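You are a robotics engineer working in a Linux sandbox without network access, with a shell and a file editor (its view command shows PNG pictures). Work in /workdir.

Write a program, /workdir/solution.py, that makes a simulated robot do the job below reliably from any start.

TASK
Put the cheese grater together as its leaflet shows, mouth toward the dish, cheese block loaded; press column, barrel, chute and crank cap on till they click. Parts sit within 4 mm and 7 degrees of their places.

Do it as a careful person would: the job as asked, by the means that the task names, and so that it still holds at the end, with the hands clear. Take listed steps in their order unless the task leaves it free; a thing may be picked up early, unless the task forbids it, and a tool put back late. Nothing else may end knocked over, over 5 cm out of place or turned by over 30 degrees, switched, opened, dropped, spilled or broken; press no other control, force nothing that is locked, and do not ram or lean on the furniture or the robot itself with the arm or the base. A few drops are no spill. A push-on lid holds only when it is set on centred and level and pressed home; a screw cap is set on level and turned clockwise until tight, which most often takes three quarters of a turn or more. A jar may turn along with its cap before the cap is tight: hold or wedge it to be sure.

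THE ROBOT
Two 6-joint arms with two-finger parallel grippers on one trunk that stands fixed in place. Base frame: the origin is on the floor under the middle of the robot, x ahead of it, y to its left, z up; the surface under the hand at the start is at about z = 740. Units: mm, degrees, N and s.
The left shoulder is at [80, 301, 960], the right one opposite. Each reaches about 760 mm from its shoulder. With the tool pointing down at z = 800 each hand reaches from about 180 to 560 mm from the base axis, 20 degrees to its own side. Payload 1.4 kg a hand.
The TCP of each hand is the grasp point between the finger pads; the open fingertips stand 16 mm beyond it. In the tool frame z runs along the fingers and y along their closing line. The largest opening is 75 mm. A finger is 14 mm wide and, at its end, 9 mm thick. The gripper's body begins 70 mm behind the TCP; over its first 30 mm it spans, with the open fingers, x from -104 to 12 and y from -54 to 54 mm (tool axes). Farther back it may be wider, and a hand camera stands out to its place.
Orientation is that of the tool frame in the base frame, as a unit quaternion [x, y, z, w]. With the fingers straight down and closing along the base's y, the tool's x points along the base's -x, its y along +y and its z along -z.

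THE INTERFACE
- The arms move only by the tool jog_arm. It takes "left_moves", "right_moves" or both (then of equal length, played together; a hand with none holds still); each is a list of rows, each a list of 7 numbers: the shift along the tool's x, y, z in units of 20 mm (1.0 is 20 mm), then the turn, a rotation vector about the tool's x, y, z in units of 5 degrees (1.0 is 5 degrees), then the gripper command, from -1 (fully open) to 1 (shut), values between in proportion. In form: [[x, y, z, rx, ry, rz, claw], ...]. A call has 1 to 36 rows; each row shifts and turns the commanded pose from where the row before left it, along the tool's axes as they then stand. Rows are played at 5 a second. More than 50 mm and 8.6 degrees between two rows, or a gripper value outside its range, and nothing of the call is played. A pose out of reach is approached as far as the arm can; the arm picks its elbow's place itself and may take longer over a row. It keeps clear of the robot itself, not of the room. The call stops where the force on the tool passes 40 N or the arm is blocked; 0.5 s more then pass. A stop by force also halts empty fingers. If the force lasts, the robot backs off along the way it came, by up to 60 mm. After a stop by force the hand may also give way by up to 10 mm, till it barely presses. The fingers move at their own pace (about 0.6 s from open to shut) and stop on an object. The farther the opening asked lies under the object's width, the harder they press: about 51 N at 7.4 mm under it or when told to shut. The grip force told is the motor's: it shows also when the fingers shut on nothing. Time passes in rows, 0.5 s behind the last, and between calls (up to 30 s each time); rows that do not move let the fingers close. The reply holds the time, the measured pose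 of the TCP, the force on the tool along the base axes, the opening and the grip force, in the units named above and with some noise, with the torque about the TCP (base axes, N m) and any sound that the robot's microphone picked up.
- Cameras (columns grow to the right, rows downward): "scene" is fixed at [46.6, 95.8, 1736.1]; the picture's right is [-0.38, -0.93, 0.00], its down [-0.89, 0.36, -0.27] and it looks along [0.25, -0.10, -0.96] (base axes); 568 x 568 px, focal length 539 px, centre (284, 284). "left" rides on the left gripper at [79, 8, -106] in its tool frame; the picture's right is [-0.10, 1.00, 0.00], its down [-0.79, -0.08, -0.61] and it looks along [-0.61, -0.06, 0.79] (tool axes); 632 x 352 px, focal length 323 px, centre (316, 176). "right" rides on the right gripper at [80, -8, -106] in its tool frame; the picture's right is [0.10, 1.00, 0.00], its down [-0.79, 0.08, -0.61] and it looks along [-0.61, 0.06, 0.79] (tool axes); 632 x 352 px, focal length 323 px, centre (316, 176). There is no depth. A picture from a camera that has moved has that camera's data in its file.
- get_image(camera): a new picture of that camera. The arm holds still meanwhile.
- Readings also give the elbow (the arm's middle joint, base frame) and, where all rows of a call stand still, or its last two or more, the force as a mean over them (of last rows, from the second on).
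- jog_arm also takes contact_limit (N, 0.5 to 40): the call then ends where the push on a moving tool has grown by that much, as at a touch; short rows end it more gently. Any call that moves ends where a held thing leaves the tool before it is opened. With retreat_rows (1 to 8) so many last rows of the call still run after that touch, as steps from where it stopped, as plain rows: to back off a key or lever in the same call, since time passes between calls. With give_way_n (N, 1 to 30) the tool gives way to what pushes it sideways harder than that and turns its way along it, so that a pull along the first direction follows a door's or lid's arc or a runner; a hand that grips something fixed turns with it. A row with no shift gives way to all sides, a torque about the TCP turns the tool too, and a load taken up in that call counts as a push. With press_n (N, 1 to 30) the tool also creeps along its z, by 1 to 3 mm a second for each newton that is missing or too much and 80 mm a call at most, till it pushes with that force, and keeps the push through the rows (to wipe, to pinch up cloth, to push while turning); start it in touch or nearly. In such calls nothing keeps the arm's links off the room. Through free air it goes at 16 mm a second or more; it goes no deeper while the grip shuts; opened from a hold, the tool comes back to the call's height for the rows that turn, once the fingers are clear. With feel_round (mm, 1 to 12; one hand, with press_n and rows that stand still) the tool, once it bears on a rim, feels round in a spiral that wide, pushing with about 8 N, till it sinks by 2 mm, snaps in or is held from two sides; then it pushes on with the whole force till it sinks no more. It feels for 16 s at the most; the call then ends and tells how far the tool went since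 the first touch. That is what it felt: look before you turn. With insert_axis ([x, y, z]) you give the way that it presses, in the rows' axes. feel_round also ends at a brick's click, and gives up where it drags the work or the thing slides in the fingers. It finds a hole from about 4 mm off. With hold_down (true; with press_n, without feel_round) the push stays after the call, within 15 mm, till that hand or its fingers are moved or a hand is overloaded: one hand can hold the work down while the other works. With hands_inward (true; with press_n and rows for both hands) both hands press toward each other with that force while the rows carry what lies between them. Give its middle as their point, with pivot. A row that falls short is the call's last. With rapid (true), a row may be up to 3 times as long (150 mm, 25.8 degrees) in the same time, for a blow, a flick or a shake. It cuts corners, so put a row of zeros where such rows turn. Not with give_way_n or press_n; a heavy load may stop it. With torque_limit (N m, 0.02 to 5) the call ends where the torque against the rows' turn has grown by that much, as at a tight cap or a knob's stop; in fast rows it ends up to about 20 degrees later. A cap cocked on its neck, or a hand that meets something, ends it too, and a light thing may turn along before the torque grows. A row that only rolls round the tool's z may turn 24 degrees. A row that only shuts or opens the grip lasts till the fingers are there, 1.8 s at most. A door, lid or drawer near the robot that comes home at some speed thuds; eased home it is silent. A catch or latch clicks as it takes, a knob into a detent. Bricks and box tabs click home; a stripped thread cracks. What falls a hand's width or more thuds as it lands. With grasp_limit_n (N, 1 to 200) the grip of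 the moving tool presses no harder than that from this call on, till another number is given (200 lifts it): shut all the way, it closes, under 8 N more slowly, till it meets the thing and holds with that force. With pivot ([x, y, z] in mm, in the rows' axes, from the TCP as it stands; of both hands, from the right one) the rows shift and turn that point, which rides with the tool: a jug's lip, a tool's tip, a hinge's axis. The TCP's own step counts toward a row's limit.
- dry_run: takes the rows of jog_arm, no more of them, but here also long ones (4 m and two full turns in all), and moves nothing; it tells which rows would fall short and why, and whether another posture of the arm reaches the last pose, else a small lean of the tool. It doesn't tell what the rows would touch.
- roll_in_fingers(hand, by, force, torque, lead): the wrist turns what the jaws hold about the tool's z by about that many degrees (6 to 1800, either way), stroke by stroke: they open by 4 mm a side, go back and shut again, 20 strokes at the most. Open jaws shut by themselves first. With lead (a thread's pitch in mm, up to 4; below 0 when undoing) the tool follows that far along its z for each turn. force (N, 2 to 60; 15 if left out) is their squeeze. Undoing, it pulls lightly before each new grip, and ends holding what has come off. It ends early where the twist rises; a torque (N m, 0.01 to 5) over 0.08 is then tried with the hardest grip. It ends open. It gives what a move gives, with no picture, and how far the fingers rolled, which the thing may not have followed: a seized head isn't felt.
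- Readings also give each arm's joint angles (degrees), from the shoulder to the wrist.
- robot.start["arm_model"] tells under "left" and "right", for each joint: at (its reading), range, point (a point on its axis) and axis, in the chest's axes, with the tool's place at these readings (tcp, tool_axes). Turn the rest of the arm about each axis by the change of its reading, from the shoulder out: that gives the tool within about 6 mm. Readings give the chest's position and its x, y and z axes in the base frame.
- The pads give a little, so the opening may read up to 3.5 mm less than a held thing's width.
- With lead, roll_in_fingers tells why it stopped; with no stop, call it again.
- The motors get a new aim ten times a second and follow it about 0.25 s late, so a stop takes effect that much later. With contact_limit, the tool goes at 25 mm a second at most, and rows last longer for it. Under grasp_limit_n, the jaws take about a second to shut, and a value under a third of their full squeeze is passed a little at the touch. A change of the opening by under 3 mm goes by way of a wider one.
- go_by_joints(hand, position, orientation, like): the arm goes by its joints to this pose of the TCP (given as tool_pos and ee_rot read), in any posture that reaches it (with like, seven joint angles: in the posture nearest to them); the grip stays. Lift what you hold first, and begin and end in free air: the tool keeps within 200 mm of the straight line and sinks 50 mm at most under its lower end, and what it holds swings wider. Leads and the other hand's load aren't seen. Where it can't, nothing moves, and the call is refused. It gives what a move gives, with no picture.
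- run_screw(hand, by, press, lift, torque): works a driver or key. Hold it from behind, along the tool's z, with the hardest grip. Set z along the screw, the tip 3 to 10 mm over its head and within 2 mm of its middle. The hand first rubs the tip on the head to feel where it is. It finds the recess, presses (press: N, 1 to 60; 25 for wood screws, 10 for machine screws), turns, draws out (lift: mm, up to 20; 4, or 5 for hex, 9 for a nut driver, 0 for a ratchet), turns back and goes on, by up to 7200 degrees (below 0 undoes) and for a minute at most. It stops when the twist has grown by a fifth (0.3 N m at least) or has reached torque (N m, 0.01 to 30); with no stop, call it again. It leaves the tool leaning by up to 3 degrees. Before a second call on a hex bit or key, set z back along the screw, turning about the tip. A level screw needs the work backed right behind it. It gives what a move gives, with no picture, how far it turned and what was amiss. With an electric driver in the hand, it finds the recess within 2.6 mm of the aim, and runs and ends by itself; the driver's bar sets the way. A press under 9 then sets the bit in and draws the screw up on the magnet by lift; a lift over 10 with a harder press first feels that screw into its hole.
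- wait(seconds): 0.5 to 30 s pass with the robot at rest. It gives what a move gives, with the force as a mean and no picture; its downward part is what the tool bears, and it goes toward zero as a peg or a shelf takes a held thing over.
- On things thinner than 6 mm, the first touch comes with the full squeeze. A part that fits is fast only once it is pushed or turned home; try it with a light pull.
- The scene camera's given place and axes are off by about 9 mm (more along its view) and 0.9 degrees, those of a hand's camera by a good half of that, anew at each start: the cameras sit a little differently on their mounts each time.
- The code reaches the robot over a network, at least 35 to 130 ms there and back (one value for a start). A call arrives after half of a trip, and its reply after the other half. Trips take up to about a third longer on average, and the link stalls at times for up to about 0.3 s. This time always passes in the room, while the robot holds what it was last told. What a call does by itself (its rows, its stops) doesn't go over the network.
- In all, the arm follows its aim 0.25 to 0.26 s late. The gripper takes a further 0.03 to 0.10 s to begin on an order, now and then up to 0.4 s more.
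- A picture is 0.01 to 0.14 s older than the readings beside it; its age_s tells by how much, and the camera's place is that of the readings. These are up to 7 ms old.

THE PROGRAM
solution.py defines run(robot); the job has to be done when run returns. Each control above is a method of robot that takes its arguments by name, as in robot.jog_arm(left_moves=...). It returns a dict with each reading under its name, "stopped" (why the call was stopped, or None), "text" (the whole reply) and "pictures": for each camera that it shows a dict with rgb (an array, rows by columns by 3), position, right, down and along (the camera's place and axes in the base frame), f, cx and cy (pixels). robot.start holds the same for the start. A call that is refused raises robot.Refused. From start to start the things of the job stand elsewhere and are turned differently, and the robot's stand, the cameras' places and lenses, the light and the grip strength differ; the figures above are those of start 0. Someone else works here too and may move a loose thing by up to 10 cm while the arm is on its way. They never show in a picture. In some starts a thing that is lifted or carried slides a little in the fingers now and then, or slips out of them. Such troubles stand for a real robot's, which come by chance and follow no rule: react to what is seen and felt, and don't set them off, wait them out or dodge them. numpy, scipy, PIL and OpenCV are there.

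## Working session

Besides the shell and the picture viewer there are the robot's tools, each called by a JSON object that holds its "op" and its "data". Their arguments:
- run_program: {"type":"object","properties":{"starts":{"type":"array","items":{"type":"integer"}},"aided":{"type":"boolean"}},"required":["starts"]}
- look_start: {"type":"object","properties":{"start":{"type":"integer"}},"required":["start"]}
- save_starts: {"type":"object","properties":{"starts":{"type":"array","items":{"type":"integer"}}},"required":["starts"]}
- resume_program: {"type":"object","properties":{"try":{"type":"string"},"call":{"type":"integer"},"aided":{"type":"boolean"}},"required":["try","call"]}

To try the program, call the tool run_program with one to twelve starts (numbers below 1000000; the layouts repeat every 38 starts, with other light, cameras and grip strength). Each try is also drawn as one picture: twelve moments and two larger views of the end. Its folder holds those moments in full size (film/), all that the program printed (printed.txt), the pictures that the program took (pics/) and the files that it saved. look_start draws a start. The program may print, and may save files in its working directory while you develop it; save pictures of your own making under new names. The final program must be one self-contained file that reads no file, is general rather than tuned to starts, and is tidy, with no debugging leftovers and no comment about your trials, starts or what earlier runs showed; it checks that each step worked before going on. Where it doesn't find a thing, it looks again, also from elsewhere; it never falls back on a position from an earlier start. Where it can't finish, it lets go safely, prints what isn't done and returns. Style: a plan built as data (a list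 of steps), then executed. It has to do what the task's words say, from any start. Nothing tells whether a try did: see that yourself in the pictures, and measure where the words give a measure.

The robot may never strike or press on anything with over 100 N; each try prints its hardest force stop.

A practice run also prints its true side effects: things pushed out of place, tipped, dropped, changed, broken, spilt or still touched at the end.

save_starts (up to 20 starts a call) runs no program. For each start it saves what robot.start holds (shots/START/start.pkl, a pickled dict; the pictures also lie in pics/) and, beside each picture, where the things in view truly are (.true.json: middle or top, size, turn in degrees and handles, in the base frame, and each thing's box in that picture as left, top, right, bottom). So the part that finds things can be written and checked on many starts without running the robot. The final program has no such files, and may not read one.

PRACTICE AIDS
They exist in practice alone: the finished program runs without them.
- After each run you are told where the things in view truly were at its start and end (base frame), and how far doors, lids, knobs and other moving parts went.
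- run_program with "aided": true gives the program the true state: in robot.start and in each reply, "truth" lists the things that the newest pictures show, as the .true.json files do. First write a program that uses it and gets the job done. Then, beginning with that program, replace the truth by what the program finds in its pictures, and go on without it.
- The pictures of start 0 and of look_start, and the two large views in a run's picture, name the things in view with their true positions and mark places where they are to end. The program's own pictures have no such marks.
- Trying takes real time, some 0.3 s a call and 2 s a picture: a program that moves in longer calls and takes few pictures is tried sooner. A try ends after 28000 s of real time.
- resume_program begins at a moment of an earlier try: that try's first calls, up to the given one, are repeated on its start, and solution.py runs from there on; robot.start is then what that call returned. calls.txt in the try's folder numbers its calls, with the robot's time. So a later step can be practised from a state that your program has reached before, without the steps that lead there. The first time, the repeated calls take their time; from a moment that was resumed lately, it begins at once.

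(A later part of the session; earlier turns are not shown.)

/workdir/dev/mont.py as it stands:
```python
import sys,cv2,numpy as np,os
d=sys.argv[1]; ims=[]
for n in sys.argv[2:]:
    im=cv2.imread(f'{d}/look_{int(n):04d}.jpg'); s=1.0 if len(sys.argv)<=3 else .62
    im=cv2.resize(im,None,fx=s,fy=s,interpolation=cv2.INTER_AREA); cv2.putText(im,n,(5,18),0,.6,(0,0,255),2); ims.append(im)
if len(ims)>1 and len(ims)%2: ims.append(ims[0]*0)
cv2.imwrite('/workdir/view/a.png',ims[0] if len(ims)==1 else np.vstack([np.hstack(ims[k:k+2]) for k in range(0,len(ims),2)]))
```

```bash
cd /workdir && rm -f view/a.png && python dev/mont.py runs/020_start2 125 128 302 311 && ls runs/020_start2/pics | wc -l && ls runs/020_start2/pics | tail -20 | tr '\n' ' '; cat runs/020_start2/pics/002_left.json | head -30; head -5 runs/020_start2/calls.txt
```

```text
144
315_left.json 315_left.png 317_left.json 317_left.png 321_left.json 321_left.png 336_left.json 336_left.png 340_left.json 340_left.png 343_left.json 343_left.png 346_left.json 346_left.png 349_left.json 349_left.png 353_left.json 353_left.png 356_left.json 356_left.png {"position": [228.6, 140.4, 1067.4], "right": [0.106, 0.9943, -0.0095], "down": [0.7866, -0.078, 0.6126], "along": [0.6083, -0.0725, -0.7903], "f": 322.6, "cx": 316.0, "cy": 176.0, "age_s": 0.017}1 1.6 s jog_arm
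2 1.7 s get_image
3 3.6 s jog_arm
4 4.4 s jog_arm
5 4.5 s get_image
```

View /workdir/view/a.png

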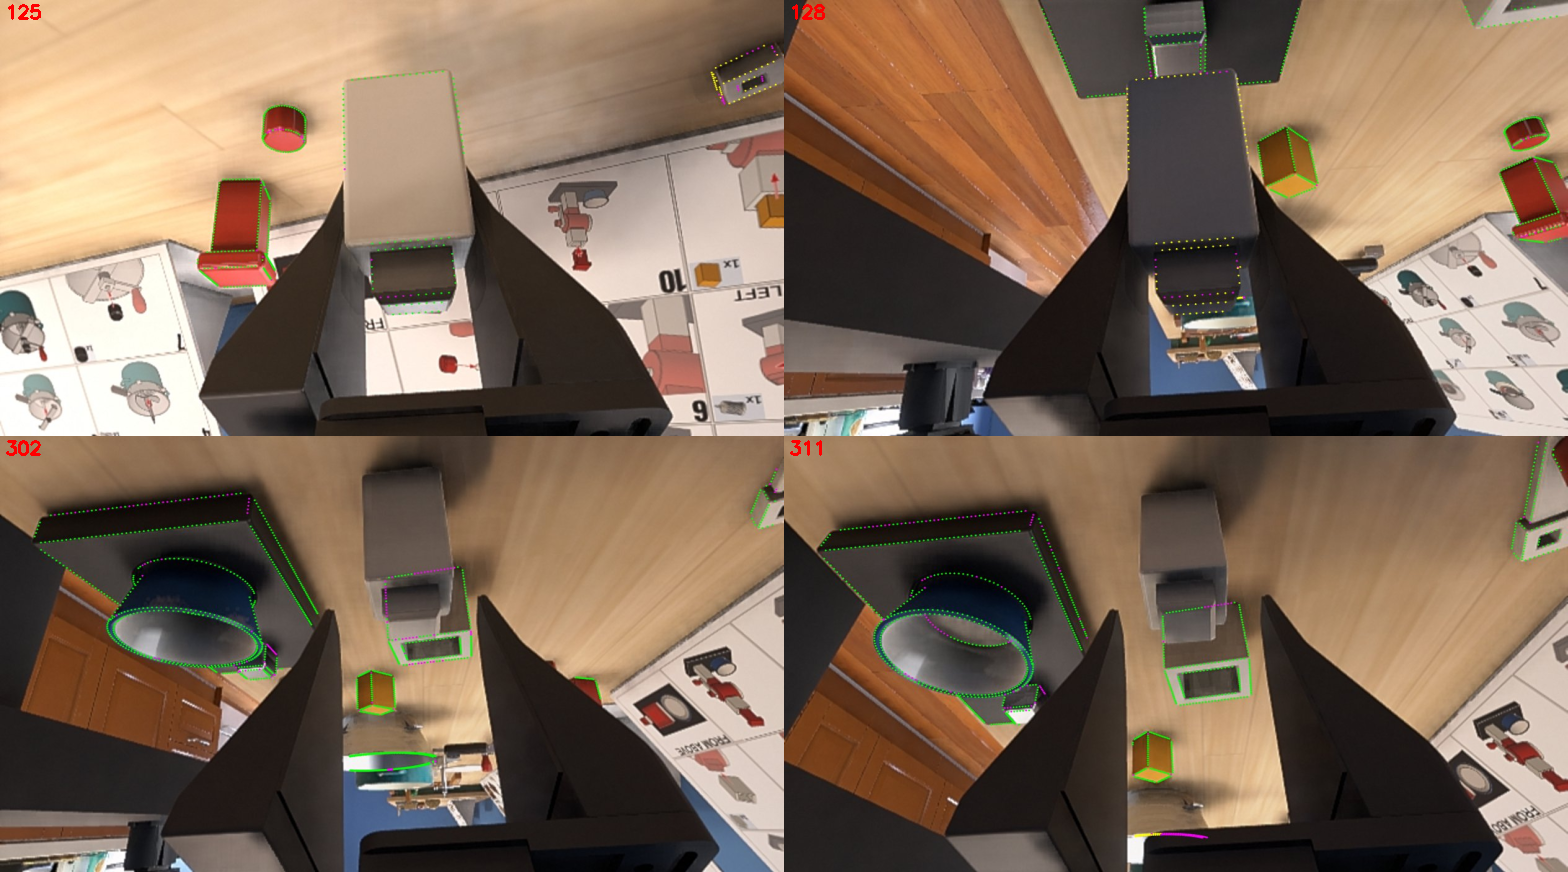

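```bash
cd /workdir && for s in 5 30; do echo "=== $s"; grep -n 'SETBACK\|CHOOSE\|SEATED\|STAND' runs/020_start$s/log.txt | cut -c1-190; done; echo; sed -n 1126,1881p runs/020_start1/log.txt | grep 'PRESS\|backing' | cut -c1-160
```

```text
=== 5
48:[45 63s] STAND [313.5 176.7 740.1] yaw 94 tilt 0 -> [320. 160. 740.] yaw 102 tilt 0 [] truth@45 [309.0, 169.0, 758.0] yaw 94.0 tilt 0 z [740.0, 776.0]
92:[76 100s] CHOOSE dish [429.8 142.8 739.9] yaw 9 tilt 0 truth@76 [424.0, 134.0, 757.0] yaw 91.0 tilt 0 z [740.0, 775.0] take 37 end 37 direct 37 stops 1 score 37
427:[255 292s] SETBACK engage < fit < attempt :: <run_path>.Setback: the dish did not go in
469:[283 336s] CHOOSE dish [448.7 131.  740.1] yaw 20 tilt 0 truth@283 [443.0, 120.0, 757.0] yaw 97.0 tilt 0 z [740.0, 775.0] take 37 end 37 direct 37 stops 1 score 37
511:[309 370s] SETBACK engage < fit < attempt :: <run_path>.Setback: the foot is not where it was
568:[345 418s] STAND [309.3 192.5 740. ] yaw 103 tilt 0 -> [320. 160. 740.] yaw 103 tilt 0 ['dish'] truth@345 [305.0, 185.0, 758.0] yaw 103.0 tilt 0 z [740.0, 776.0]
569:[345 418s] CHOOSE dish [404.4  81.4 740. ] yaw 20 tilt 0 truth@345 [399.0, 73.0, 757.0] yaw 92.0 tilt 0 z [740.0, 775.0] take 37 end 37 direct 37 stops 1 score 37
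588:[358 435s] SETBACK step_to < creep < line_up < seize < pick < set_aside :: <run_path>.Setback: the left hand met something
596:[361 439s] STAND [309.3 192.6 740. ] yaw 103 tilt 0 -> [320. 160. 740.] yaw 103 tilt 0 ['dish'] truth@353 [305.0, 185.0, 758.0] yaw 103.0 tilt 0 z [740.0, 776.0]
597:[361 439s] CHOOSE dish [404.3  81.6 740. ] yaw 20 tilt 0 truth@353 [399.0, 73.0, 757.0] yaw 92.0 tilt 0 z [740.0, 775.0] take 37 end 37 direct 37 stops 1 score 37
602:[365 449s] SETBACK seize < pick < set_aside < move_foot < attempt :: <run_path>.Setback: the dish is not where it was
609:[369 458s] STAND [309.3 192.6 740.1] yaw 103 tilt 0 -> [340. 180. 740.] yaw 114 tilt 0 [] truth@369 [305.0, 185.0, 758.0] yaw 103.0 tilt 0 z [740.0, 776.0]
652:[401 496s] CHOOSE dish [403.3  63.5 740. ] yaw 2 tilt 0 truth@401 [399.0, 54.0, 757.0] yaw 92.0 tilt 0 z [740.0, 775.0] take 37 end 37 direct 37 stops 1 score 37
831:[497 603s] SEATED dish True False [-1.   0.8  0.2  0.3 -0.2 -0. ] truth@497 [347.0, 136.0, 770.0] yaw 24.0 tilt 0 z [753.0, 788.0] | truth@497 [331.0, 170.0, 758.0] yaw 114.0 tilt 0 z [7
833:[497 603s] CHOOSE column [250.9   8.  740. ] yaw 8 tilt 0 truth@497 [246.0, 0.0, 774.0] yaw -82.0 tilt 0 z [740.0, 809.0] take 34 end 37 direct 34 stops 1 score 35
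865:[517 624s] SETBACK inspect < pick < fetch < fit < attempt :: <run_path>.Setback: the column is not seen in the fingers
913:[547 659s] CHOOSE column [425.6  63.2 740. ] yaw 1 tilt 0 truth@547 [419.0, 51.0, 774.0] yaw -90.0 tilt 0 z [740.0, 809.0] take 37 end 37 direct 37 stops 1 score 37
946:[567 680s] SETBACK inspect < pick < fetch < fit < attempt :: <run_path>.Setback: the column is not seen in the fingers
999:[597 710s] CHOOSE column [426.5  58.6 740. ] yaw 1 tilt 0 truth@597 [420.0, 46.0, 774.0] yaw -89.0 tilt 0 z [740.0, 809.0] take 37 end 37 direct 37 stops 1 score 37
1003:[600 716s] SETBACK seize < pick < fetch < fit < attempt :: <run_path>.Setback: the column is not where it was
1039:[626 760s] CHOOSE column [427.5  58.4 740. ] yaw 1 tilt 0 truth@626 [420.0, 46.0, 774.0] yaw -89.0 tilt 0 z [740.0, 809.0] take 37 end 37 direct 37 stops 1 score 37
1077:[649 789s] SETBACK inspect < pick < fetch < fit < attempt :: <run_path>.Setback: the column is not seen in the fingers
1115:[671 811s] CHOOSE column [424.1  63.5 740. ] yaw -1 tilt 0 truth@671 [416.0, 52.0, 774.0] yaw -90.0 tilt 0 z [740.0, 809.0] take 37 end 37 direct 37 stops 1 score 37
1154:[695 838s] SETBACK inspect < fit < attempt :: <run_path>.Setback: the column is not seen in the fingers
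1208:[726 870s] CHOOSE column [420.4  72.5 740. ] yaw 1 tilt 0 truth@726 [412.0, 63.0, 774.0] yaw -88.0 tilt 0 z [740.0, 809.0] take 37 end 37 direct 37 stops 1 score 37
1253:[753 905s] SETBACK inspect < fit < attempt :: <run_path>.Setback: the column is not seen in the fingers
=== 30
51:[48 78s] STAND [277.8  85.7 740.2] yaw 7 tilt 0 -> [280.  80. 740.] yaw 90 tilt 0 [] truth@48 [288.0, 81.0, 758.0] yaw 6.0 tilt 0 z [740.0, 776.0]
107:[93 137s] CHOOSE dish [350.  -49.8 739.9] yaw 14 tilt 0 truth@93 [357.0, -55.0, 757.0] yaw -119.0 tilt 0 z [740.0, 775.0] take 37 end 37 direct 37 stops 1 score 37
190:[141 193s] SEATED dish True False [ 1.  -0.1  0.9  0.2  0.1 -0. ] truth@141 [282.0, 39.0, 770.0] yaw -144.0 tilt 0 z [753.0, 788.0] | truth@141 [290.0, 75.0, 758.0] yaw 79.0 tilt 0 z [74
192:[141 193s] CHOOSE column [260.8 213.5 740. ] yaw 37 tilt 0 truth@141 [271.0, 209.0, 774.0] yaw -143.0 tilt 0 z [740.0, 809.0] take 19 end 37 direct 19 stops 1 score 20
284:[192 256s] SEATED column True True [ 0.3 -0.9  0.7 -1.6 -0.  -0.9] truth@192 [298.0, 119.0, 793.0] yaw 168.0 tilt 0 z [758.0, 827.0] | truth@192 [290.0, 75.0, 758.0] yaw 79.0 tilt 0 z [7
286:[192 256s] CHOOSE barrel [347.  218.6 739.9] yaw -141 tilt 0 truth@192 [359.0, 213.0, 783.0] yaw -140.0 tilt 0 z [740.0, 826.0] take 37 end 37 direct 37 stops 1 score 37
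393:[251 328s] SEATED barrel True True [ 0.1 -0.8  2.2 -0.9 -0.3 -0.1] truth@251 [297.0, 115.0, 856.0] yaw 79.0 tilt 1 z [813.0, 900.0] | truth@251 [290.0, 75.0, 758.0] yaw 79.0 tilt 0 z [74
405:[261 345s] SETBACK read_square < fetch < fit < attempt :: <run_path>.Setback: the drum's shaft was not seen
430:[279 377s] CHOOSE drum [279.6 239.9 740. ] yaw 174 tilt 0 truth@279 [291.0, 236.0, 788.0] yaw -99.0 tilt 0 z [740.0, 836.0] take 37 end 37 direct -inf stops 771 score 23
504:[326 439s] CHOOSE drum [493.8 289.9 740. ] yaw -125 tilt 0 truth@326 [505.0, 284.0, 788.0] yaw 146.0 tilt 0 z [740.0, 836.0] take 37 end 37 direct -inf stops 463 score 24
572:[370 503s] CHOOSE drum [404.9 -13.3 767.1] yaw -178 tilt 92 truth@370 [421.0, 29.0, 766.0] yaw 170.0 tilt 92 z [732.0, 799.0] take 37 end 37 direct 36 stops 1 score 36
716:[451 597s] SEATED drum True False [ 1.  -0.7 -1.  -0.5  1.1  0. ] truth@451 [299.0, 123.0, 860.0] yaw 169.0 tilt 90 z [829.0, 891.0] | truth@451 [298.0, 116.0, 856.0] yaw 78.0 tilt 1 z [
732:[461 618s] CHOOSE crank [397.4 323.4 740. ] yaw 17 tilt 0 truth@461 [410.0, 318.0, 759.0] yaw 16.0 tilt 0 z [740.0, 778.0] take 34 end 35 direct 18 stops 37 score 24
791:[498 665s] CHOOSE crank [429.1  11.7 740. ] yaw -80 tilt 0 truth@498 [438.0, 6.0, 759.0] yaw -81.0 tilt 0 z [740.0, 778.0] take 34 end 35 direct 29 stops 1 score 29
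801:[505 674s] SETBACK seize < pick < fetch < fit < attempt :: <run_path>.Setback: the crank is not where it was
815:[514 690s] CHOOSE crank [429.   11.7 740. ] yaw -80 tilt 0 truth@514 [438.0, 6.0, 759.0] yaw -81.0 tilt 0 z [740.0, 778.0] take 34 end 35 direct 29 stops 1 score 29
828:[523 704s] SETBACK seize < pick < fetch < fit < attempt :: <run_path>.Setback: the crank is not where it was
842:[532 720s] CHOOSE crank [429.   11.6 740. ] yaw -80 tilt 0 truth@532 [438.0, 6.0, 759.0] yaw -81.0 tilt 0 z [740.0, 778.0] take 34 end 35 direct 29 stops 1 score 29
855:[541 735s] SETBACK seize < pick < fetch < fit < attempt :: <run_path>.Setback: the crank is not where it was
869:[550 751s] CHOOSE crank [429.1  11.7 740. ] yaw -80 tilt 0 truth@550 [438.0, 6.0, 759.0] yaw -81.0 tilt 0 z [740.0, 778.0] take 34 end 35 direct 29 stops 1 score 29
882:[559 766s] SETBACK seize < pick < fetch < fit < attempt :: <run_path>.Setback: the crank is not where it was
896:[568 782s] CHOOSE crank [429.1  11.6 740. ] yaw -80 tilt 0 truth@568 [438.0, 6.0, 759.0] yaw -81.0 tilt 0 z [740.0, 778.0] take 34 end 34 direct 29 stops 1 score 29
907:[576 794s] SETBACK seize < pick < fetch < fit < attempt :: <run_path>.Setback: the crank is not where it was
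921:[585 811s] CHOOSE crank [429.1  11.6 740. ] yaw -81 tilt 0 truth@585 [438.0, 6.0, 759.0] yaw -81.0 tilt 0 z [740.0, 778.0] take 34 end 34 direct 29 stops 1 score 29
934:[594 826s] SETBACK seize < pick < fetch < fit < attempt :: <run_path>.Setback: the crank is not where it was

[699 873s] backing [31.2]
[727 903s] PRESS lined cap left 12.4 [-0.5  0.7 12.4  0.1  0.4 -0.1] F [-0.4 -0.2 -1.5] clicks 2 0
[731 907s] PRESS missed cap left 9.2 [-0.5  0.2  8.8  0.   0.7 -0. ] F [-0.4 -5.1  2.2] clicks 2 0
[744 919s] PRESS lined cap left 11.6 [ 0.2  0.7 11.6  0.1 -0.1  0.1] F [ 3.6  0.9 -1.1] clicks 2 0
[754 929s] PRESS missed cap left 7.4 [-1.4  0.3  7.   0.1  0.6 -0.1] F [-1.6 -5.5  1.3] clicks 2 0
[765 939s] PRESS lined cap left 11.7 [ 1.1 -0.3 11.7 -0.   0.1  0.2] F [ 3.4  0.5 -2.3] clicks 2 0
[772 945s] PRESS missed cap left 7.6 [ 0.9 -1.5  6.9  0.   0.5 -0.3] F [-4.  -7.3  0.8] clicks 2 0
[785 958s] PRESS lined cap left 11.6 [ 0.3  1.6 11.6 -0.   0.1 -0.1] F [ 2.9  1.5 -2.5] clicks 2 0
[793 965s] PRESS missed cap left 7.7 [-0.8  1.7  7.2  0.1  0.6 -0.3] F [-1.1 -6.2  1.6] clicks 2 0
[802 973s] PRESS lined cap left 12.3 [-0.8  0.3 12.3 -0.3  0.1  0.1] F [-2.2 -0.6  1.8] clicks 2 0
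[810 981s] PRESS missed cap left 7.3 [-2.6  0.   7.2 -0.2  0.2 -0.3] F [ 1.4 -3.6  1.3] clicks 2 0
[828 998s] PRESS lined cap left 11.9 [-0.  -1.5 11.9  0.2 -0.   0.6] F [ 3.   1.3 -1.7] clicks 2 0
[833 1002s] PRESS missed cap left 7.9 [-0.8 -2.1  7.4 -0.   0.8  0.2] F [-3.5 -5.9 -0.2] clicks 2 0
[846 1014s] PRESS lined cap left 12.3 [ 0.5  2.4 12.3 -0.1  0.4 -0. ] F [-0.6 -0.6 -0.5] clicks 2 0
[856 1024s] PRESS engaged cap left 0.1 [ 1.7  2.1 -0.1 -0.  -0.2 -0.1] F [-1.2 -3.9  1.8] clicks 2 0
[866 1034s] PRESS finished cap left -0.9 [ 1.3  0.8 -0.9  0.3  0.1 -1.2] F [-3.2 -2.4 -0.1] clicks 3 0
[866 1034s] PRESS relaxed cap left -0.9 [ 1.3  0.8 -0.9  0.3  0.1 -1.2] F [-3.2 -2.4 -0.1] clicks 3 0
[906 1083s] PRESS lined chute left 8.7 [ 0.4  0.   8.7  0.1 -0.2 -0.4] F [ 0.7  0.  -1.8] clicks 3 0
[909 1086s] PRESS missed chute left 7.2 [-0.4  0.3  6.   0.2 -0.1 -0.3] F [ 1.   0.4 10.5] clicks 3 0
[921 1097s] PRESS lined chute left 8.3 [-0.4 -0.3  8.3 -0.3 -0.5  0.4] F [ 2.8 -1.6  0. ] clicks 3 0
[926 1102s] PRESS missed chute left 5.7 [ 0.5  0.3  5.7  0.1 -0.   0.2] F [-2.2  2.4  2.6] clicks 3 0
[936 1111s] PRESS lined chute left 9.5 [ 0.8 -0.3  9.5 -0.2 -0.3  0.3] F [-4.5  2.1 -2.1] clicks 3 0
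[942 1116s] PRESS missed chute left 6.9 [ 1.   0.4  5.8 -0.1  0.   0.3] F [ 0.6 -0.6 10.2] clicks 3 0
[952 1125s] PRESS lined chute left 9.4 [ 0.5  1.5  9.4 -0.2 -0.2  0.5] F [-2.5  1.5  0.7] clicks 3 0
[956 1129s] PRESS missed chute left 7.0 [-0.4  1.5  5.5 -0.1 -0.1  0.6] F [ 2.1 -0.1 12.1] clicks 3 0
[967 1139s] PRESS lined chute left 9.0 [-1.6 -0.1  9.  -0.   0.3 -0.4] F [-3.6  1.5 -1.3] clicks 3 0
[971 1143s] PRESS missed chute left 6.0 [-0.1  0.6  5.9  0.4 -0.  -0.5] F [-4.5  3.2  3. ] clicks 3 0
[980 1151s] PRESS lined chute left 9.3 [ 0.6 -1.4  9.3 -0.1  0.3  0.1] F [-4.1  1.4 -1.5] clicks 3 0
[983 1154s] PRESS missed chute left 6.9 [-0.3 -2.1  5.8 -0.   0.1  0.2] F [2.5 0.2 9.3] clicks 3 0
[993 1163s] PRESS lined chute left 7.7 [ 1.4  2.2  7.7  0.3  0.1 -0.2] F [ 4.9 -2.7  2.5] clicks 3 0
[997 1167s] PRESS missed chute left 7.3 [ 0.9  2.6  6.3  0.4  0.1 -0.2] F [ 1.5 -1.   9.5] clicks 3 0
[1006 1175s] PRESS lined chute left 8.3 [-1.1 -2.4  8.3  0.1  0.1 -0.4] F [-2.6  1.2 -1. ] clicks 3 0
[1010 1179s] PRESS missed chute left 6.9 [-0.5 -1.9  5.9  0.3  0.  -0.2] F [ 2.9 -0.5  9. ] clicks 3 0
[1019 1187s] PRESS lined chute left 8.3 [-0.9  2.   8.3  0.1  0.1  0.1] F [ 0.4 -0.2 -1.3] clicks 3 0
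[1022 1190s] PRESS missed chute left 6.8 [-1.9  1.8  5.6 -0.1 -0.2  0.4] F [ 2.1 -2.3 10. ] clicks 3 0
[1035 1202s] PRESS lined chute left 8.5 [ 1.2 -1.5  8.5  0.   0.3  0.3] F [-1.2  2.1 -2.1] clicks 3 0
[1039 1205s] PRESS missed chute left 6.6 [-0.6 -3.   6.6  0.2  0.5  0.3] F [-3.7  3.1 -2. ] clicks 3 0
[1048 1213s] PRESS lined chute left 8.4 [ 2.7  0.1  8.4 -0.3 -0.5  0.5] F [ 2.4 -1.6  0.5] clicks 3 0
[1052 1217s] PRESS missed chute left 6.2 [ 3.2 -0.5  6.1  0.  -0.3  0.3] F [-4.   2.7  3.1] clicks 3 0
[1062 1226s] PRESS lined chute left 7.8 [-2.5 -0.1  7.8  0.  -0.1 -0.2] F [ 2.5 -2.5  0.5] clicks 3 0
[1066 1230s] PRESS missed chute left 6.5 [-2.6 -0.3  6.5  0.1 -0.  -0.2] F [-4.8  2.3 -0.6] clicks 3 0
```

```bash
cd /workdir && grep -n '^\[\(89[0-9]\|9[01][0-9]\|92[0-6]\) ' runs/020_start1/log.txt | grep -v ' jog' | cut -d: -f2- | cut -c1-200; echo; sed -n 1930,2005p runs/020_start1/log.txt | grep 'PRESS\|slide\|held\|LOOK' | cut -c1-200; ls runs/020_start1/look_09* runs/020_start1/look_07* | xargs -n1 basename | tr '\n' ' '
```

```text
[891 1066s]   step l miss [ 0.5 -1.7  0.9] 0.2 lag [ 0.2 -0.1 -0.3  0.7 -0.3 -0.1]
[892 1068s]   step l miss [ 0.3 -0.  -0.7] 0.2 lag [-0.  -0.1  0.1  0.3 -0.5 -0.2]
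[894 1068s] LOOK l chute:0.74/126/1 pusher:0.76/27/1 | miss [] lost []
[894 1068s]    held [  10.7    0.1   25.    -2.3 -157.6    0. ]
[897 1075s] LOOK l hopper:0.80/102/0 barrel:0.82/119/8 chute:0.83/126/0 cheese:0.76/117/1 | miss [] lost []
[897 1075s]    held [  11.1    0.3   24.7   -2.6 -157.4    0.4]
[898 1076s]   step l miss [ 3.  -1.7  1.8] 0.5 lag [-0.1  0.1 -0.6 -0.6 -0.5 -0.5]
[899 1077s]   step l miss [ 0.3  0.2 -1.3] 0.6 lag [-0.   0.4  0.  -0.6 -0.3 -0.2]
[900 1078s]   step l miss [ 0.  -0.3 -0.4] 0.2 lag [-0.1  0.3 -0.  -0.5 -0.6 -0.1]
[902 1079s] LOOK l hopper:0.78/84/0 barrel:0.84/89/4 chute:0.80/126/0 cheese:0.78/117/0 | miss [] lost []
[902 1079s]    held [  11.1    0.4   24.6   -2.7 -157.4    0.7]
[903 1080s]   step l miss [0.7 0.3 1. ] 0.4 lag [-0.  -0.1  0.3 -0.9 -0.5 -0.1]
[904 1081s]   step l miss [-0.4 -0.6  2.2] 0.3 lag [-0.  -0.2 -0.2 -0.1 -0.5 -0.1]
[905 1082s]   step l miss [ 0.7 -0.6  1.8] 0.2 lag [ 0.1  0.1 -0.2 -0.  -0.5 -0.3]
[906 1083s]   step l miss [-0.   0.4  0.3] 0.4 lag [ 0.1 -0.2 -0.1 -0.  -0.4 -0.2]
[906 1083s] PRESS lined chute left 8.7 [ 0.4  0.   8.7  0.1 -0.2 -0.4] F [ 0.7  0.  -1.8] clicks 3 0
[907 1084s]   slide l short 7.1 left 7.1 push 0.0 res 2.3 side [-0.3 -0.9 -0. ] F [ 0.  -0.9  2.3] lag [ 0.1  0.1  0.2 -0.6 -0.4 -0.1]
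[908 1085s]   slide l short 6.4 left 7.2 push 0.0 res 7.7 side [ 0.  -0.1 -0. ] F [ 3.4 -0.9  7.7] lag [ 0.1  0.1  0.4 -0.8 -0.4 -0.1]
[909 1086s]   slide l short 6.0 left 7.2 push 1.5 res 10.5 side [-0.3 -0.4 -0. ] F [ 1.   0.4 10.5] lag [ 0.1  0.4  0.2 -0.6  0.5 -0.2]
[909 1086s] PRESS missed chute left 7.2 [-0.4  0.3  6.   0.2 -0.1 -0.3] F [ 1.   0.4 10.5] clicks 3 0
[912 1089s]   step l miss [-0.5 -1.1  0.4] 0.1 lag [ 0.2 -0.3 -0.2  0.6  0.6  0.1]
[913 1090s]   step l miss [ 0.9 -0.6  1.7] 0.3 lag [ 0.1 -0.2 -0.5  0.6  0.6  0.8]
[915 1091s] LOOK l hopper:0.81/77/2 barrel:0.88/94/1 chute:0.82/126/0 cheese:0.76/117/0 | miss [] lost []
[915 1091s]    held [  11.3    0.5   24.5   -2.8 -157.3    0.9]
[916 1092s]   step l miss [-0.8  0.7 -0.4] 0.5 lag [-0.   0.2  0.2 -0.4  0.4  0.4]
[917 1093s]   step l miss [-2.   0.8 -1.3] 0.4 lag [-0.1  0.3  0.2 -0.3 -0.6  0.3]
[918 1094s]   step l miss [-0.7  1.6 -0.6] 0.2 lag [ 0.  -0.3  0.4 -0.2 -0.4  0.3]
[919 1095s]   step l miss [ 0.5 -0.9  1.4] 0.3 lag [-0.  -0.2 -0.  -0.2 -0.4  0.3]
[920 1096s]   step l miss [0.9 0.6 0.5] 0.4 lag [ 0.  -0.1 -0.2 -0.2 -0.3  0.5]
[921 1097s]   step l miss [ 0.3 -0.4  0.7] 0.7 lag [ 0.1 -0.2 -0.2 -0.2 -0.1  0.5]
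[921 1097s] PRESS lined chute left 8.3 [-0.4 -0.3  8.3 -0.3 -0.5  0.4] F [ 2.8 -1.6  0. ] clicks 3 0
[922 1098s]   slide l short 7.4 left 7.4 push 0.0 res 1.7 side [-0.1  0.7  0. ] F [0.9 0.4 1.7] lag [-0.1  0.2  0.1 -0.6  0.6  0.4]
[923 1099s]   slide l short 6.3 left 6.5 push 0.0 res 3.5 side [-0.5 -0.3 -0. ] F [ 2.9 -1.1  3.5] lag [-0.1  0.3  0.1 -0.4  0.4  0.4]
[924 1100s]   slide l short 6.4 left 6.4 push 0.0 res 0.7 side [-0.4  0.4  0. ] F [-2.7  2.3  0.8] lag [ 0.   0.3  0.1 -0.4  0.4  0.4]
[925 1101s]   slide l short 6.1 left 6.3 push 1.5 res 3.7 side [-0.7 -0.6 -0. ] F [-2.   1.8  3.7] lag [-0.   0.3  0.3  0.7  0.6  0.4]
[926 1102s]   slide l short 5.7 left 5.7 push 1.5 res 2.6 side [-0.3  0.5  0. ] F [-2.2  2.4  2.6] lag [0.1 0.5 0.2 0.7 0.6 0.4]
[926 1102s] PRESS missed chute left 5.7 [ 0.5  0.3  5.7  0.1 -0.   0.2] F [-2.2  2.4  2.6] clicks 3 0

[1101 1281s] LOOK l chute:0.72/195/2 hopper:0.62/158/3 cheese:0.74/117/1 cap:0.72/26/4 | miss [] lost []
[1106 1286s] LOOK l chute:0.75/195/1 cheese:0.85/117/1 hopper:0.68/104/2 crank:0.79/28/5 | miss [] lost []
[1116 1296s] LOOK l hopper:0.68/224/6 chute:0.86/126/1 cheese:0.60/66/7 | miss [] lost []
[1116 1296s]    held [  10.2   -0.1   25.4 -176.8   -0.2   33.4]
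[1119 1301s] LOOK l hopper:0.87/54/0 barrel:0.82/115/7 chute:0.82/126/1 cheese:0.78/117/1 | miss [] lost []
[1119 1301s]    held [ 10.3  -0.1  25.5 176.6   0.  -34.2]
[1123 1304s] LOOK l hopper:0.76/20/0 barrel:0.83/87/3 chute:0.83/126/0 cheese:0.77/117/1 | miss [] lost []
[1123 1304s]    held [ 10.3  -0.1  25.5 176.6   0.1 -34.1]
[1126 1308s] PRESS lined chute left 8.5 [-0.6 -0.2  8.5  0.1  0.4 -0.3] F [-1.8  0.8 -1.5] clicks 3 0
[1127 1309s]   slide l short 6.2 left 6.2 push 0.0 res 0.5 side [-0.1 -0.1 -0. ] F [ 4.1 -1.8  0.5] lag [-0.1 -0.1 -0.2 -0.2 -0.2  0.4]
[1128 1310s]   slide l short 1.7 left 1.7 push 0.0 res 1.3 side [ 0.4 -0.6 -0. ] F [ 3.5 -1.2  1.3] lag [-0.1  0.3 -0.7  0.2 -0.1  0.3]
[1129 1311s]   slide l short 0.8 left 0.8 push 0.0 res 1.2 side [ 1.2  0.1 -0. ] F [-2.1  1.2  1.2] lag [ 0.   0.5 -0.5  0.3 -0.1  0.2]
[1130 1312s]   slide l short 0.7 left 0.7 push 0.0 res 2.2 side [ 0.5 -0.6 -0. ] F [0.3 0.  2.2] lag [-0.1  0.5 -0.4  0.3 -0.1  0.2]
[1131 1313s]   slide l short -0.1 left -0.1 push 1.5 res 0.2 side [0.6 0.7 0. ] F [-0.7  0.2  0.2] lag [-0.1  0.5 -0.5  1.1  0.4  0.2]
[1131 1313s] PRESS engaged chute left -0.1 [-0.7  0.6 -0.1  0.2  0.3  0.3] F [-0.7  0.2  0.2] clicks 4 0
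[1131 1313s] PRESS finished chute left -0.1 [-0.7  0.6 -0.1  0.2  0.3  0.3] F [-0.7  0.2  0.2] clicks 4 0
[1134 1315s] PRESS relaxed chute left 0.2 [ 0.1 -0.2  0.2  0.1  0.5  0.5] F [ 2.4 -1.9  1.6] clicks 4 0
[1140 1321s] LOOK l hopper:0.80/320/1 barrel:0.79/56/0 chute:0.85/195/2 cheese:0.73/117/4 | miss [] lost []
look_0702.jpg look_0720.jpg look_0740.jpg look_0760.jpg look_0778.jpg look_0799.jpg look_0902.jpg look_0915.jpg look_0932.jpg look_0950.jpg look_0962.jpg look_0976.jpg look_0989.jpg 
```

```bash
cd /workdir && rm -f view/a.png && ls runs/020_start1/look_08* | xargs -n1 basename | tr '\n' ' '; python dev/mont.py runs/020_start1 902 1123 720 $(ls runs/020_start1/look_08[34]* | tail -1 | grep -o '[0-9]*\.jpg' | cut -d. -f1)
```

```text
look_0817.jpg look_0839.jpg look_0874.jpg look_0879.jpg look_0884.jpg look_0894.jpg look_0897.jpg 
```

View /workdir/view/a.png

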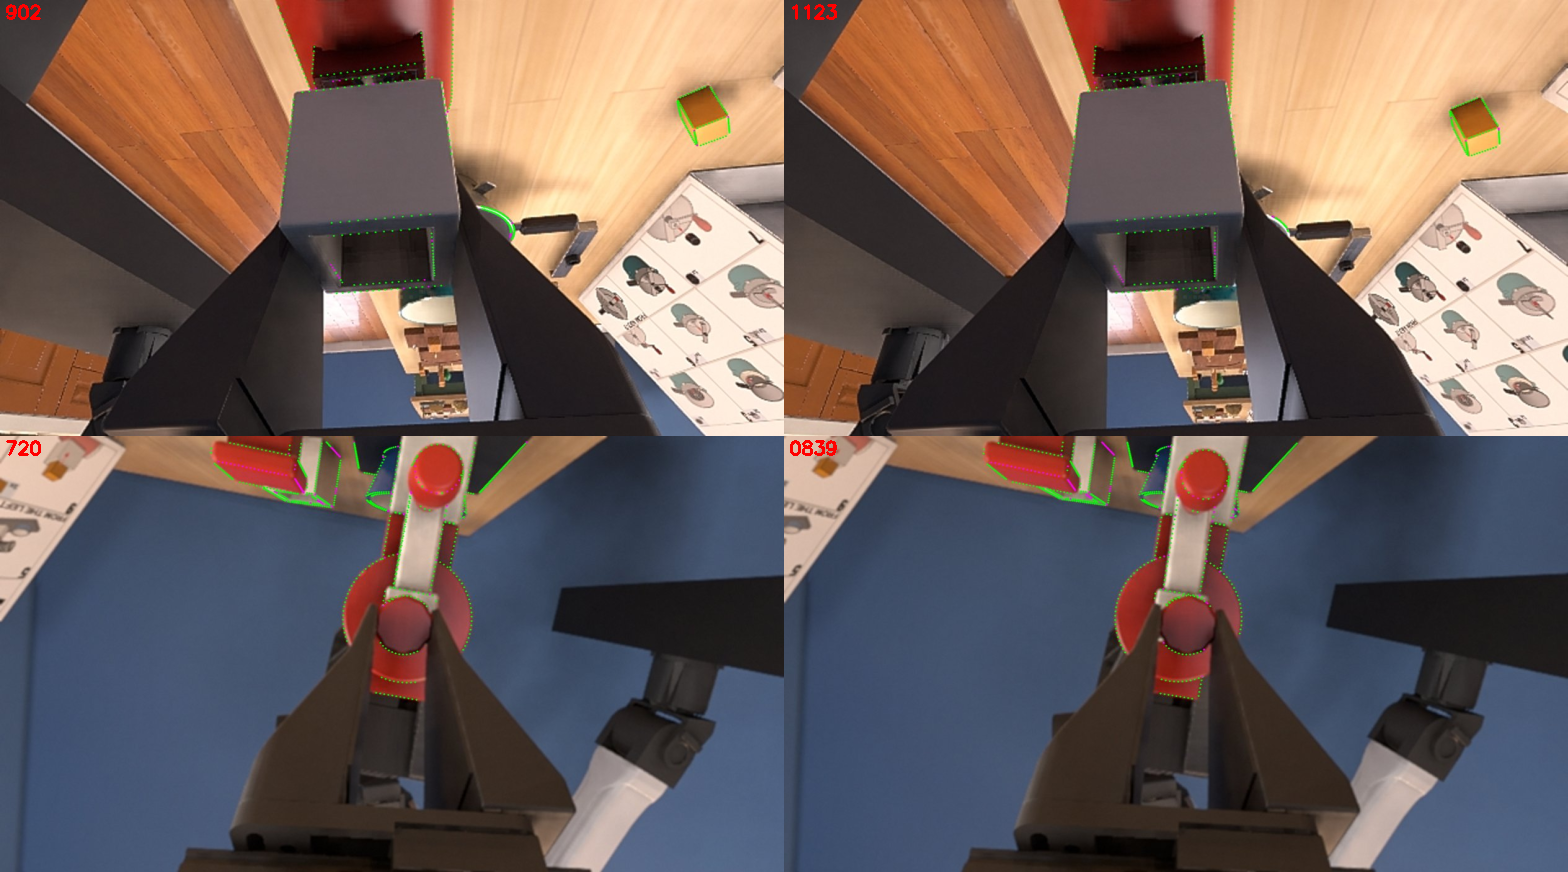

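```bash
cd /workdir && sed -n 48,175p runs/020_start5/log.txt | grep -v '  step' | grep -v ' jog.*sum.*gap' | cut -c1-190 | head -40; sed -n 48,92p runs/020_start5/log.txt | grep ' jog' | tail -22| cut -c1-150; sed -n 791,815p runs/020_start30/log.txt | grep -v ' jog\|  step'| cut -c1-190
```

```text
[45 63s] STAND [313.5 176.7 740.1] yaw 94 tilt 0 -> [320. 160. 740.] yaw 102 tilt 0 [] truth@45 [309.0, 169.0, 758.0] yaw 94.0 tilt 0 z [740.0, 776.0]
[49 69s] LOOK l drum:0.57/248/1 foot:0.85/218/13 barrel:0.81/201/2 dish:0.80/86/0 crank:0.75/68/0 chute:0.86/63/0 cheese:0.90/25/0 | miss [] lost []
[55 76s] LOOK l barrel:0.77/267/6 foot:0.85/222/4 drum:0.56/94/1 crank:0.77/55/1 dish:0.81/58/1 | miss [] lost []
[73 95s] LOOK l drum:0.60/265/1 foot:0.83/396/6 barrel:0.81/399/3 crank:0.70/169/0 dish:0.80/97/0 cap:0.75/41/1 | miss [] lost []
[73 95s] STEP find the parts
[76 100s] LOOK l barrel:0.72/381/1 drum:0.61/282/0 foot:0.85/252/3 chute:0.85/237/1 pusher:0.74/195/2 column:0.70/186/2 dish:0.66/153/0 crank:0.68/138/1 cap:0.89/93/2 cheese:0.89/89/0 | miss
[76 100s] STEP put the dish in its place
[76 100s] CHOOSE dish [429.8 142.8 739.9] yaw 9 tilt 0 truth@76 [424.0, 134.0, 757.0] yaw 91.0 tilt 0 z [740.0, 775.0] take 37 end 37 direct 37 stops 1 score 37
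[80 107s] LOOK l dish:0.74/279/2 drum:0.58/173/1 crank:0.74/149/1 cheese:0.82/50/0 | miss [] lost []
[84 111s] LOOK l dish:0.73/255/4 drum:0.52/145/5 crank:0.73/89/0 cheese:0.77/37/0 | miss [] lost []
[93 123s] LOOK l drum:0.60/306/2 dish:0.74/193/9 crank:0.76/125/1 cheese:0.82/30/0 | miss [] lost []
[93 123s]    held [  20.4  -22.8   32.8    5.5 -142.9   18. ]
[96 129s] LOOK l column:0.67/102/2 dish:0.74/192/0 crank:0.81/177/1 hopper:0.74/151/1 chute:0.79/130/1 pusher:0.83/33/0 | miss [] lost []
[96 129s]    held [  20.9  -22.8   32.6    5.5 -142.5   17.9]
[100 133s] LOOK l dish:0.69/193/1 crank:0.78/178/0 hopper:0.79/126/3 chute:0.80/103/0 pusher:0.73/31/0 | miss [] lost ['column']
[100 133s]    held [  20.8  -22.6   32.6    5.6 -142.6   18.2]
[105 139s] PRESS lined dish left 7.6 [-0.4 -0.4  7.6 -0.6 -0.2  0.4] F [-1.2  0.3 -1.8] clicks 0 0
[106 140s]   slide l short 6.4 left 6.4 push 0.0 res 0.3 side [-0.2  1.  -0. ] F [-4.   0.5  0.3] lag [ 0.1  0.  -0.   0.2  0.9  0.3]
[107 141s]   slide l short 6.5 left 6.7 push 0.0 res 4.0 side [-0.5  1.  -0. ] F [ 4.2 -0.4  4. ] lag [ 0.1 -0.1  0.2 -0.7  0.9  0. ]
[108 142s]   slide l short 5.9 left 6.7 push 1.5 res 7.9 side [-0.1  1.4 -0. ] F [1.  2.7 7.9] lag [ 0.2  0.3  0.2 -0.4  1.3 -1.1]
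[109 143s]   slide l short 5.9 left 6.7 push 1.5 res 7.8 side [-0.1  1.5 -0. ] F [0.  1.5 7.8] lag [ 0.1  0.3  0.3 -0.7  1.3 -0.9]
[109 143s] PRESS missed dish left 6.7 [ 1.5 -0.2  5.9 -0.2 -0.4  0.3] F [0.  1.5 7.8] clicks 0 0
[114 147s] LOOK l dish:0.70/193/0 crank:0.77/178/6 hopper:0.82/129/5 chute:0.81/97/1 pusher:0.74/35/0 | miss [] lost ['column']
[114 147s]    held [  21.   -22.5   32.3    5.6 -142.5   18.2]
[119 154s] PRESS lined dish left 7.2 [0.3 0.1 7.2 0.  0.4 0.3] F [-3.   0.4  0.2] clicks 0 0
[120 155s]   slide l short 6.0 left 6.0 push 0.0 res 1.5 side [ 0.8  1.  -0. ] F [-2.8  0.8  1.5] lag [-0.1  0.   0.1  0.2  0.3 -1. ]
[121 156s]   slide l short 6.0 left 6.2 push 0.0 res 3.5 side [ 0.8  1.2 -0. ] F [ 3.  -0.1  3.5] lag [-0.3 -0.1  0.3 -1.   0.3 -0.8]
[122 157s]   slide l short 5.6 left 6.3 push 1.5 res 7.5 side [ 0.7  0.7 -0. ] F [-1.4  0.4  7.5] lag [-0.2  0.4  0.4 -1.1  0.9 -0.8]
[123 158s]   slide l short 5.8 left 6.6 push 1.5 res 8.0 side [ 0.6  0.4 -0. ] F [-1.2  1.4  8. ] lag [-0.1  0.3  0.4 -1.   1.  -0.9]
[52 74s]  jog l 3 sum [-1.7  0.2 11.8  0.  -0.  -0.3] at [309.4 223.4 800.3] F [-1.1  0.5  1.5] gap 35.9  
[53 75s]  jog l 2 sum [-1.7 -1.6 -0.8  0.1 -0.3  0.1] at [310.9 222.2 799.6] F [-1.9  0.2  1.1] gap 35.9  
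[54 76s]  jog l 1 sum [0. 0. 0. 0. 0. 0.] at [310.2 221.6 799.2] F [ 0.7 -0.5 -0.3] gap 35.9  
[56 78s]  jog l 2 sum [ 0.7 -0.8  9.2  0.1  0.2  0.1] at [309.2 222.8 791.2] F [0.3 0.8 1.6] gap 35.9  
[57 79s]  jog l 2 sum [-0.5 -0.2  7.5  0.  -0.1  0. ] at [309.8 222.4 783.3] F [0.6 0.3 2. ] gap 35.9  
[58 80s]  jog l 2 sum [-0.8 -0.9  7.1  0.1 -0.1  0.1] at [310.3 221.5 776.9] F [0.4 0.5 2.5] gap 35.9  
[59 81s]  jog l 3 sum [0. 0. 0. 0. 0. 0.] at [310.3 221.1 776.4] F [-1.   4.   2.5] gap 21.9 {'grasp_limit_n': 200} 
[60 82s]  jog l 2 sum [ 1.5 -4.7 -1.6  0.  -0.2 -2.2] at [310.1 220.6 776.5] F [-0.2  6.3  0.4] gap 21.9  
[61 83s]  jog l 2 sum [ 1.6 -7.4 -0.4 -0.1  0.9 -3.9] at [305.4 217.4 776.6] F [-3.7  8.4 -0.5] gap 22.0  
[62 84s]  jog l 2 sum [ -5.6 -10.5  -1.5   1.5  -1.3  -3. ] at [302.  213.2 778.4] F [-6.1 10.9 -1.9] gap 22.0  
[63 85s]  jog l 2 sum [ -5.4 -10.    2.2   1.8  -1.1  -2.5] at [301.7 207.7 777.6] F [-7.2 11.5  0.2] gap 22.0  
[64 86s]  jog l 2 sum [-5.8 -3.9  0.6  1.3 -1.5 -0.5] at [302.5 206.4 776.7] F [-4.1  6.2 -0.3] gap 21.9  
[65 87s]  jog l 2 sum [10.6 13.2 -0.6 -2.9  2.3  2.1] at [301.4 206.7 776.8] F [3.6 4.8 3.9] gap 21.9  
[66 88s]  jog l 2 sum [ 8.3  9.6 -0.3 -2.1  1.7  1.6] at [301.1 207.6 776.5] F [-1.5  3.2 -0.6] gap 21.9  
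[67 90s]  jog l 2 sum [ 3.9  4.5 -0.1 -1.   0.8  0.8] at [300.6 208.1 776.4] F [-0.6  2.2  2.8] gap 21.9  
[68 91s]  jog l 3 sum [0. 0. 0. 0. 0. 0.] at [300.3 207.6 776.4] F [-0.6  0.1  0.8] gap 36.2  
[69 92s]  jog l 3 sum [  3.    1.6 -19.7  -0.2   0.4  -0. ] at [300.1 207.9 794.4] F [-0.5  0.1 -0.5] gap 36.2  
[70 93s]  jog l 3 sum [  0.5   0.2 -18.9   0.   -0.    0. ] at [300.8 207.6 812.1] F [ 0.9  0.9 -2.5] gap 36.2  
[71 94s]  jog l 3 sum [  0.8  -0.  -19.3   0.1  -0.2  -0.5] at [302.3 206.8 831.9] F [ 0.7 -0.3 -2.7] gap 36.2  
[72 95s]  jog l 1 sum [0. 0. 0. 0. 0. 0.] at [302.1 206.8 832. ] F [ 0.7  0.6 -1.6] gap 36.2  
[74 99s]  jog l 8 sum [ 90.8 -18.  -87.8   6.7  -9.9  -4.8] at [216.7 166.9 924.4] F [ 3.5 -1.2  0.5] gap 36.2  
[75 100s]  jog l 1 sum [0. 0. 0. 0. 0. 0.] at [216.7 166.9 924.4] F [ 2.6 -1.3 -0.1] gap 36.2  
[498 665s] CHOOSE crank [429.1  11.7 740. ] yaw -80 tilt 0 truth@498 [438.0, 6.0, 759.0] yaw -81.0 tilt 0 z [740.0, 778.0] take 34 end 35 direct 29 stops 1 score 29
[501 670s] LOOK l foot:0.72/171/4 crank:0.81/154/4 dish:0.70/117/0 chute:0.72/108/0 hopper:0.63/107/0 pusher:0.77/109/0 cap:0.74/76/4 cheese:0.76/68/1 | miss [] lost []
[505 674s] LOOK l foot:0.68/138/5 chute:0.56/98/0 pusher:0.80/106/1 hopper:0.77/21/0 cap:0.66/52/5 dish:0.69/69/1 cheese:0.74/73/8 | miss [] lost ['crank']
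[505 674s] SETBACK seize < pick < fetch < fit < attempt :: <run_path>.Setback: the crank is not where it was
[507 678s] STEP find the parts
[511 686s] LOOK r foot:0.92/199/2 barrel:0.75/234/1 dish:0.66/279/8 drum:0.81/167/1 column:0.73/118/2 chute:0.69/237/5 cap:0.82/93/1 cheese:0.82/27/0 crank:0.65/208/3 | miss [] lost []
[514 690s] LOOK r dish:0.75/286/7 drum:0.83/166/1 foot:0.57/312/2 column:0.80/128/1 chute:0.78/224/1 barrel:0.72/315/1 crank:0.66/207/0 cheese:0.74/100/0 cap:0.89/62/0 | miss [] lost []
[514 690s] STEP put the crank in its place
[514 690s] CHOOSE crank [429.   11.7 740. ] yaw -80 tilt 0 truth@514 [438.0, 6.0, 759.0] yaw -81.0 tilt 0 z [740.0, 778.0] take 34 end 35 direct 29 stops 1 score 29
```

```bash
cd /workdir && rm -f view/a.png && mkdir -p /tmp/m && cp runs/020_start30/look_0505.jpg runs/020_start30/look_0501.jpg /tmp/m/ && ls runs/020_start5/look_0[01]* runs/020_start30/look_02[56]* | xargs -n1 basename | tr '\n' ' '; grep -n 'LOOK\|square' runs/020_start30/log.txt | sed -n '/\[251/,/\[279/p' | cut -c1-170
```

```text
look_0251.jpg look_0255.jpg look_0258.jpg look_0261.jpg look_0264.jpg look_0267.jpg look_0020.jpg look_0023.jpg look_0026.jpg look_0029.jpg look_0033.jpg look_0036.jpg look_0039.jpg look_0042.jpg look_0045.jpg look_0049.jpg look_0055.jpg look_0073.jpg look_0076.jpg look_0080.jpg look_0084.jpg look_0093.jpg look_0096.jpg look_0100.jpg look_0114.jpg look_0128.jpg look_0143.jpg look_0156.jpg look_0173.jpg look_0186.jpg look_0196.jpg 392:[251 328s] LOOK l foot:0.95/104/1 barrel:0.84/349/1 chute:0.85/237/0 column:0.90/15/0 pusher:0.79/131/0 cap:0.88/93/0 | miss [] lost []
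398:[255 335s] LOOK l crank:0.77/181/2 foot:0.68/54/0 | miss ['drum'] lost []
401:[258 340s] LOOK l foot:0.91/195/3 crank:0.68/71/1 dish:0.71/61/1 cheese:0.86/39/0 | miss [] lost ['drum']
404:[261 345s] LOOK l crank:0.72/109/0 | miss [] lost ['drum']
405:[261 345s] SETBACK read_square < fetch < fit < attempt :: <run_path>.Setback: the drum's shaft was not seen
409:[264 349s] LOOK l foot:0.85/148/0 column:0.91/119/4 crank:0.78/210/0 barrel:0.71/124/4 | miss [] lost ['drum']
412:[267 354s] LOOK l foot:0.73/44/3 cheese:0.77/33/0 drum:0.58/381/0 | miss [] lost []
415:[270 358s] LOOK l drum:0.62/383/3 dish:0.82/251/3 barrel:0.80/312/3 column:0.90/116/1 foot:0.84/257/2 crank:0.76/205/1 chute:0.76/139/3 | miss [] lost []
419:[273 365s] LOOK l drum:0.70/372/1 foot:0.93/125/4 column:0.66/79/2 barrel:0.69/111/1 cheese:0.85/33/2 | miss [] lost []
420:[273 365s] square -7.0 0.16381455563871622
423:[276 371s] LOOK l hopper:0.69/248/3 drum:0.64/323/1 dish:0.76/163/2 foot:0.88/308/1 crank:0.80/205/7 pusher:0.79/35/0 column:0.87/122/1 chute:0.74/153/2 barrel:0.79/1
424:[276 371s] square -3.0 0.17960739145276283
427:[279 377s] LOOK l drum:0.57/299/2 crank:0.68/205/0 barrel:0.72/95/1 | miss [] lost []
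```

```bash
cd /workdir && rm -f view/a.png && cp runs/020_start30/look_0255.jpg runs/020_start30/look_0258.jpg runs/020_start5/look_0100.jpg /tmp/m/ && python dev/mont.py /tmp/m 505 255 258 100
```

```text
(no output)
```

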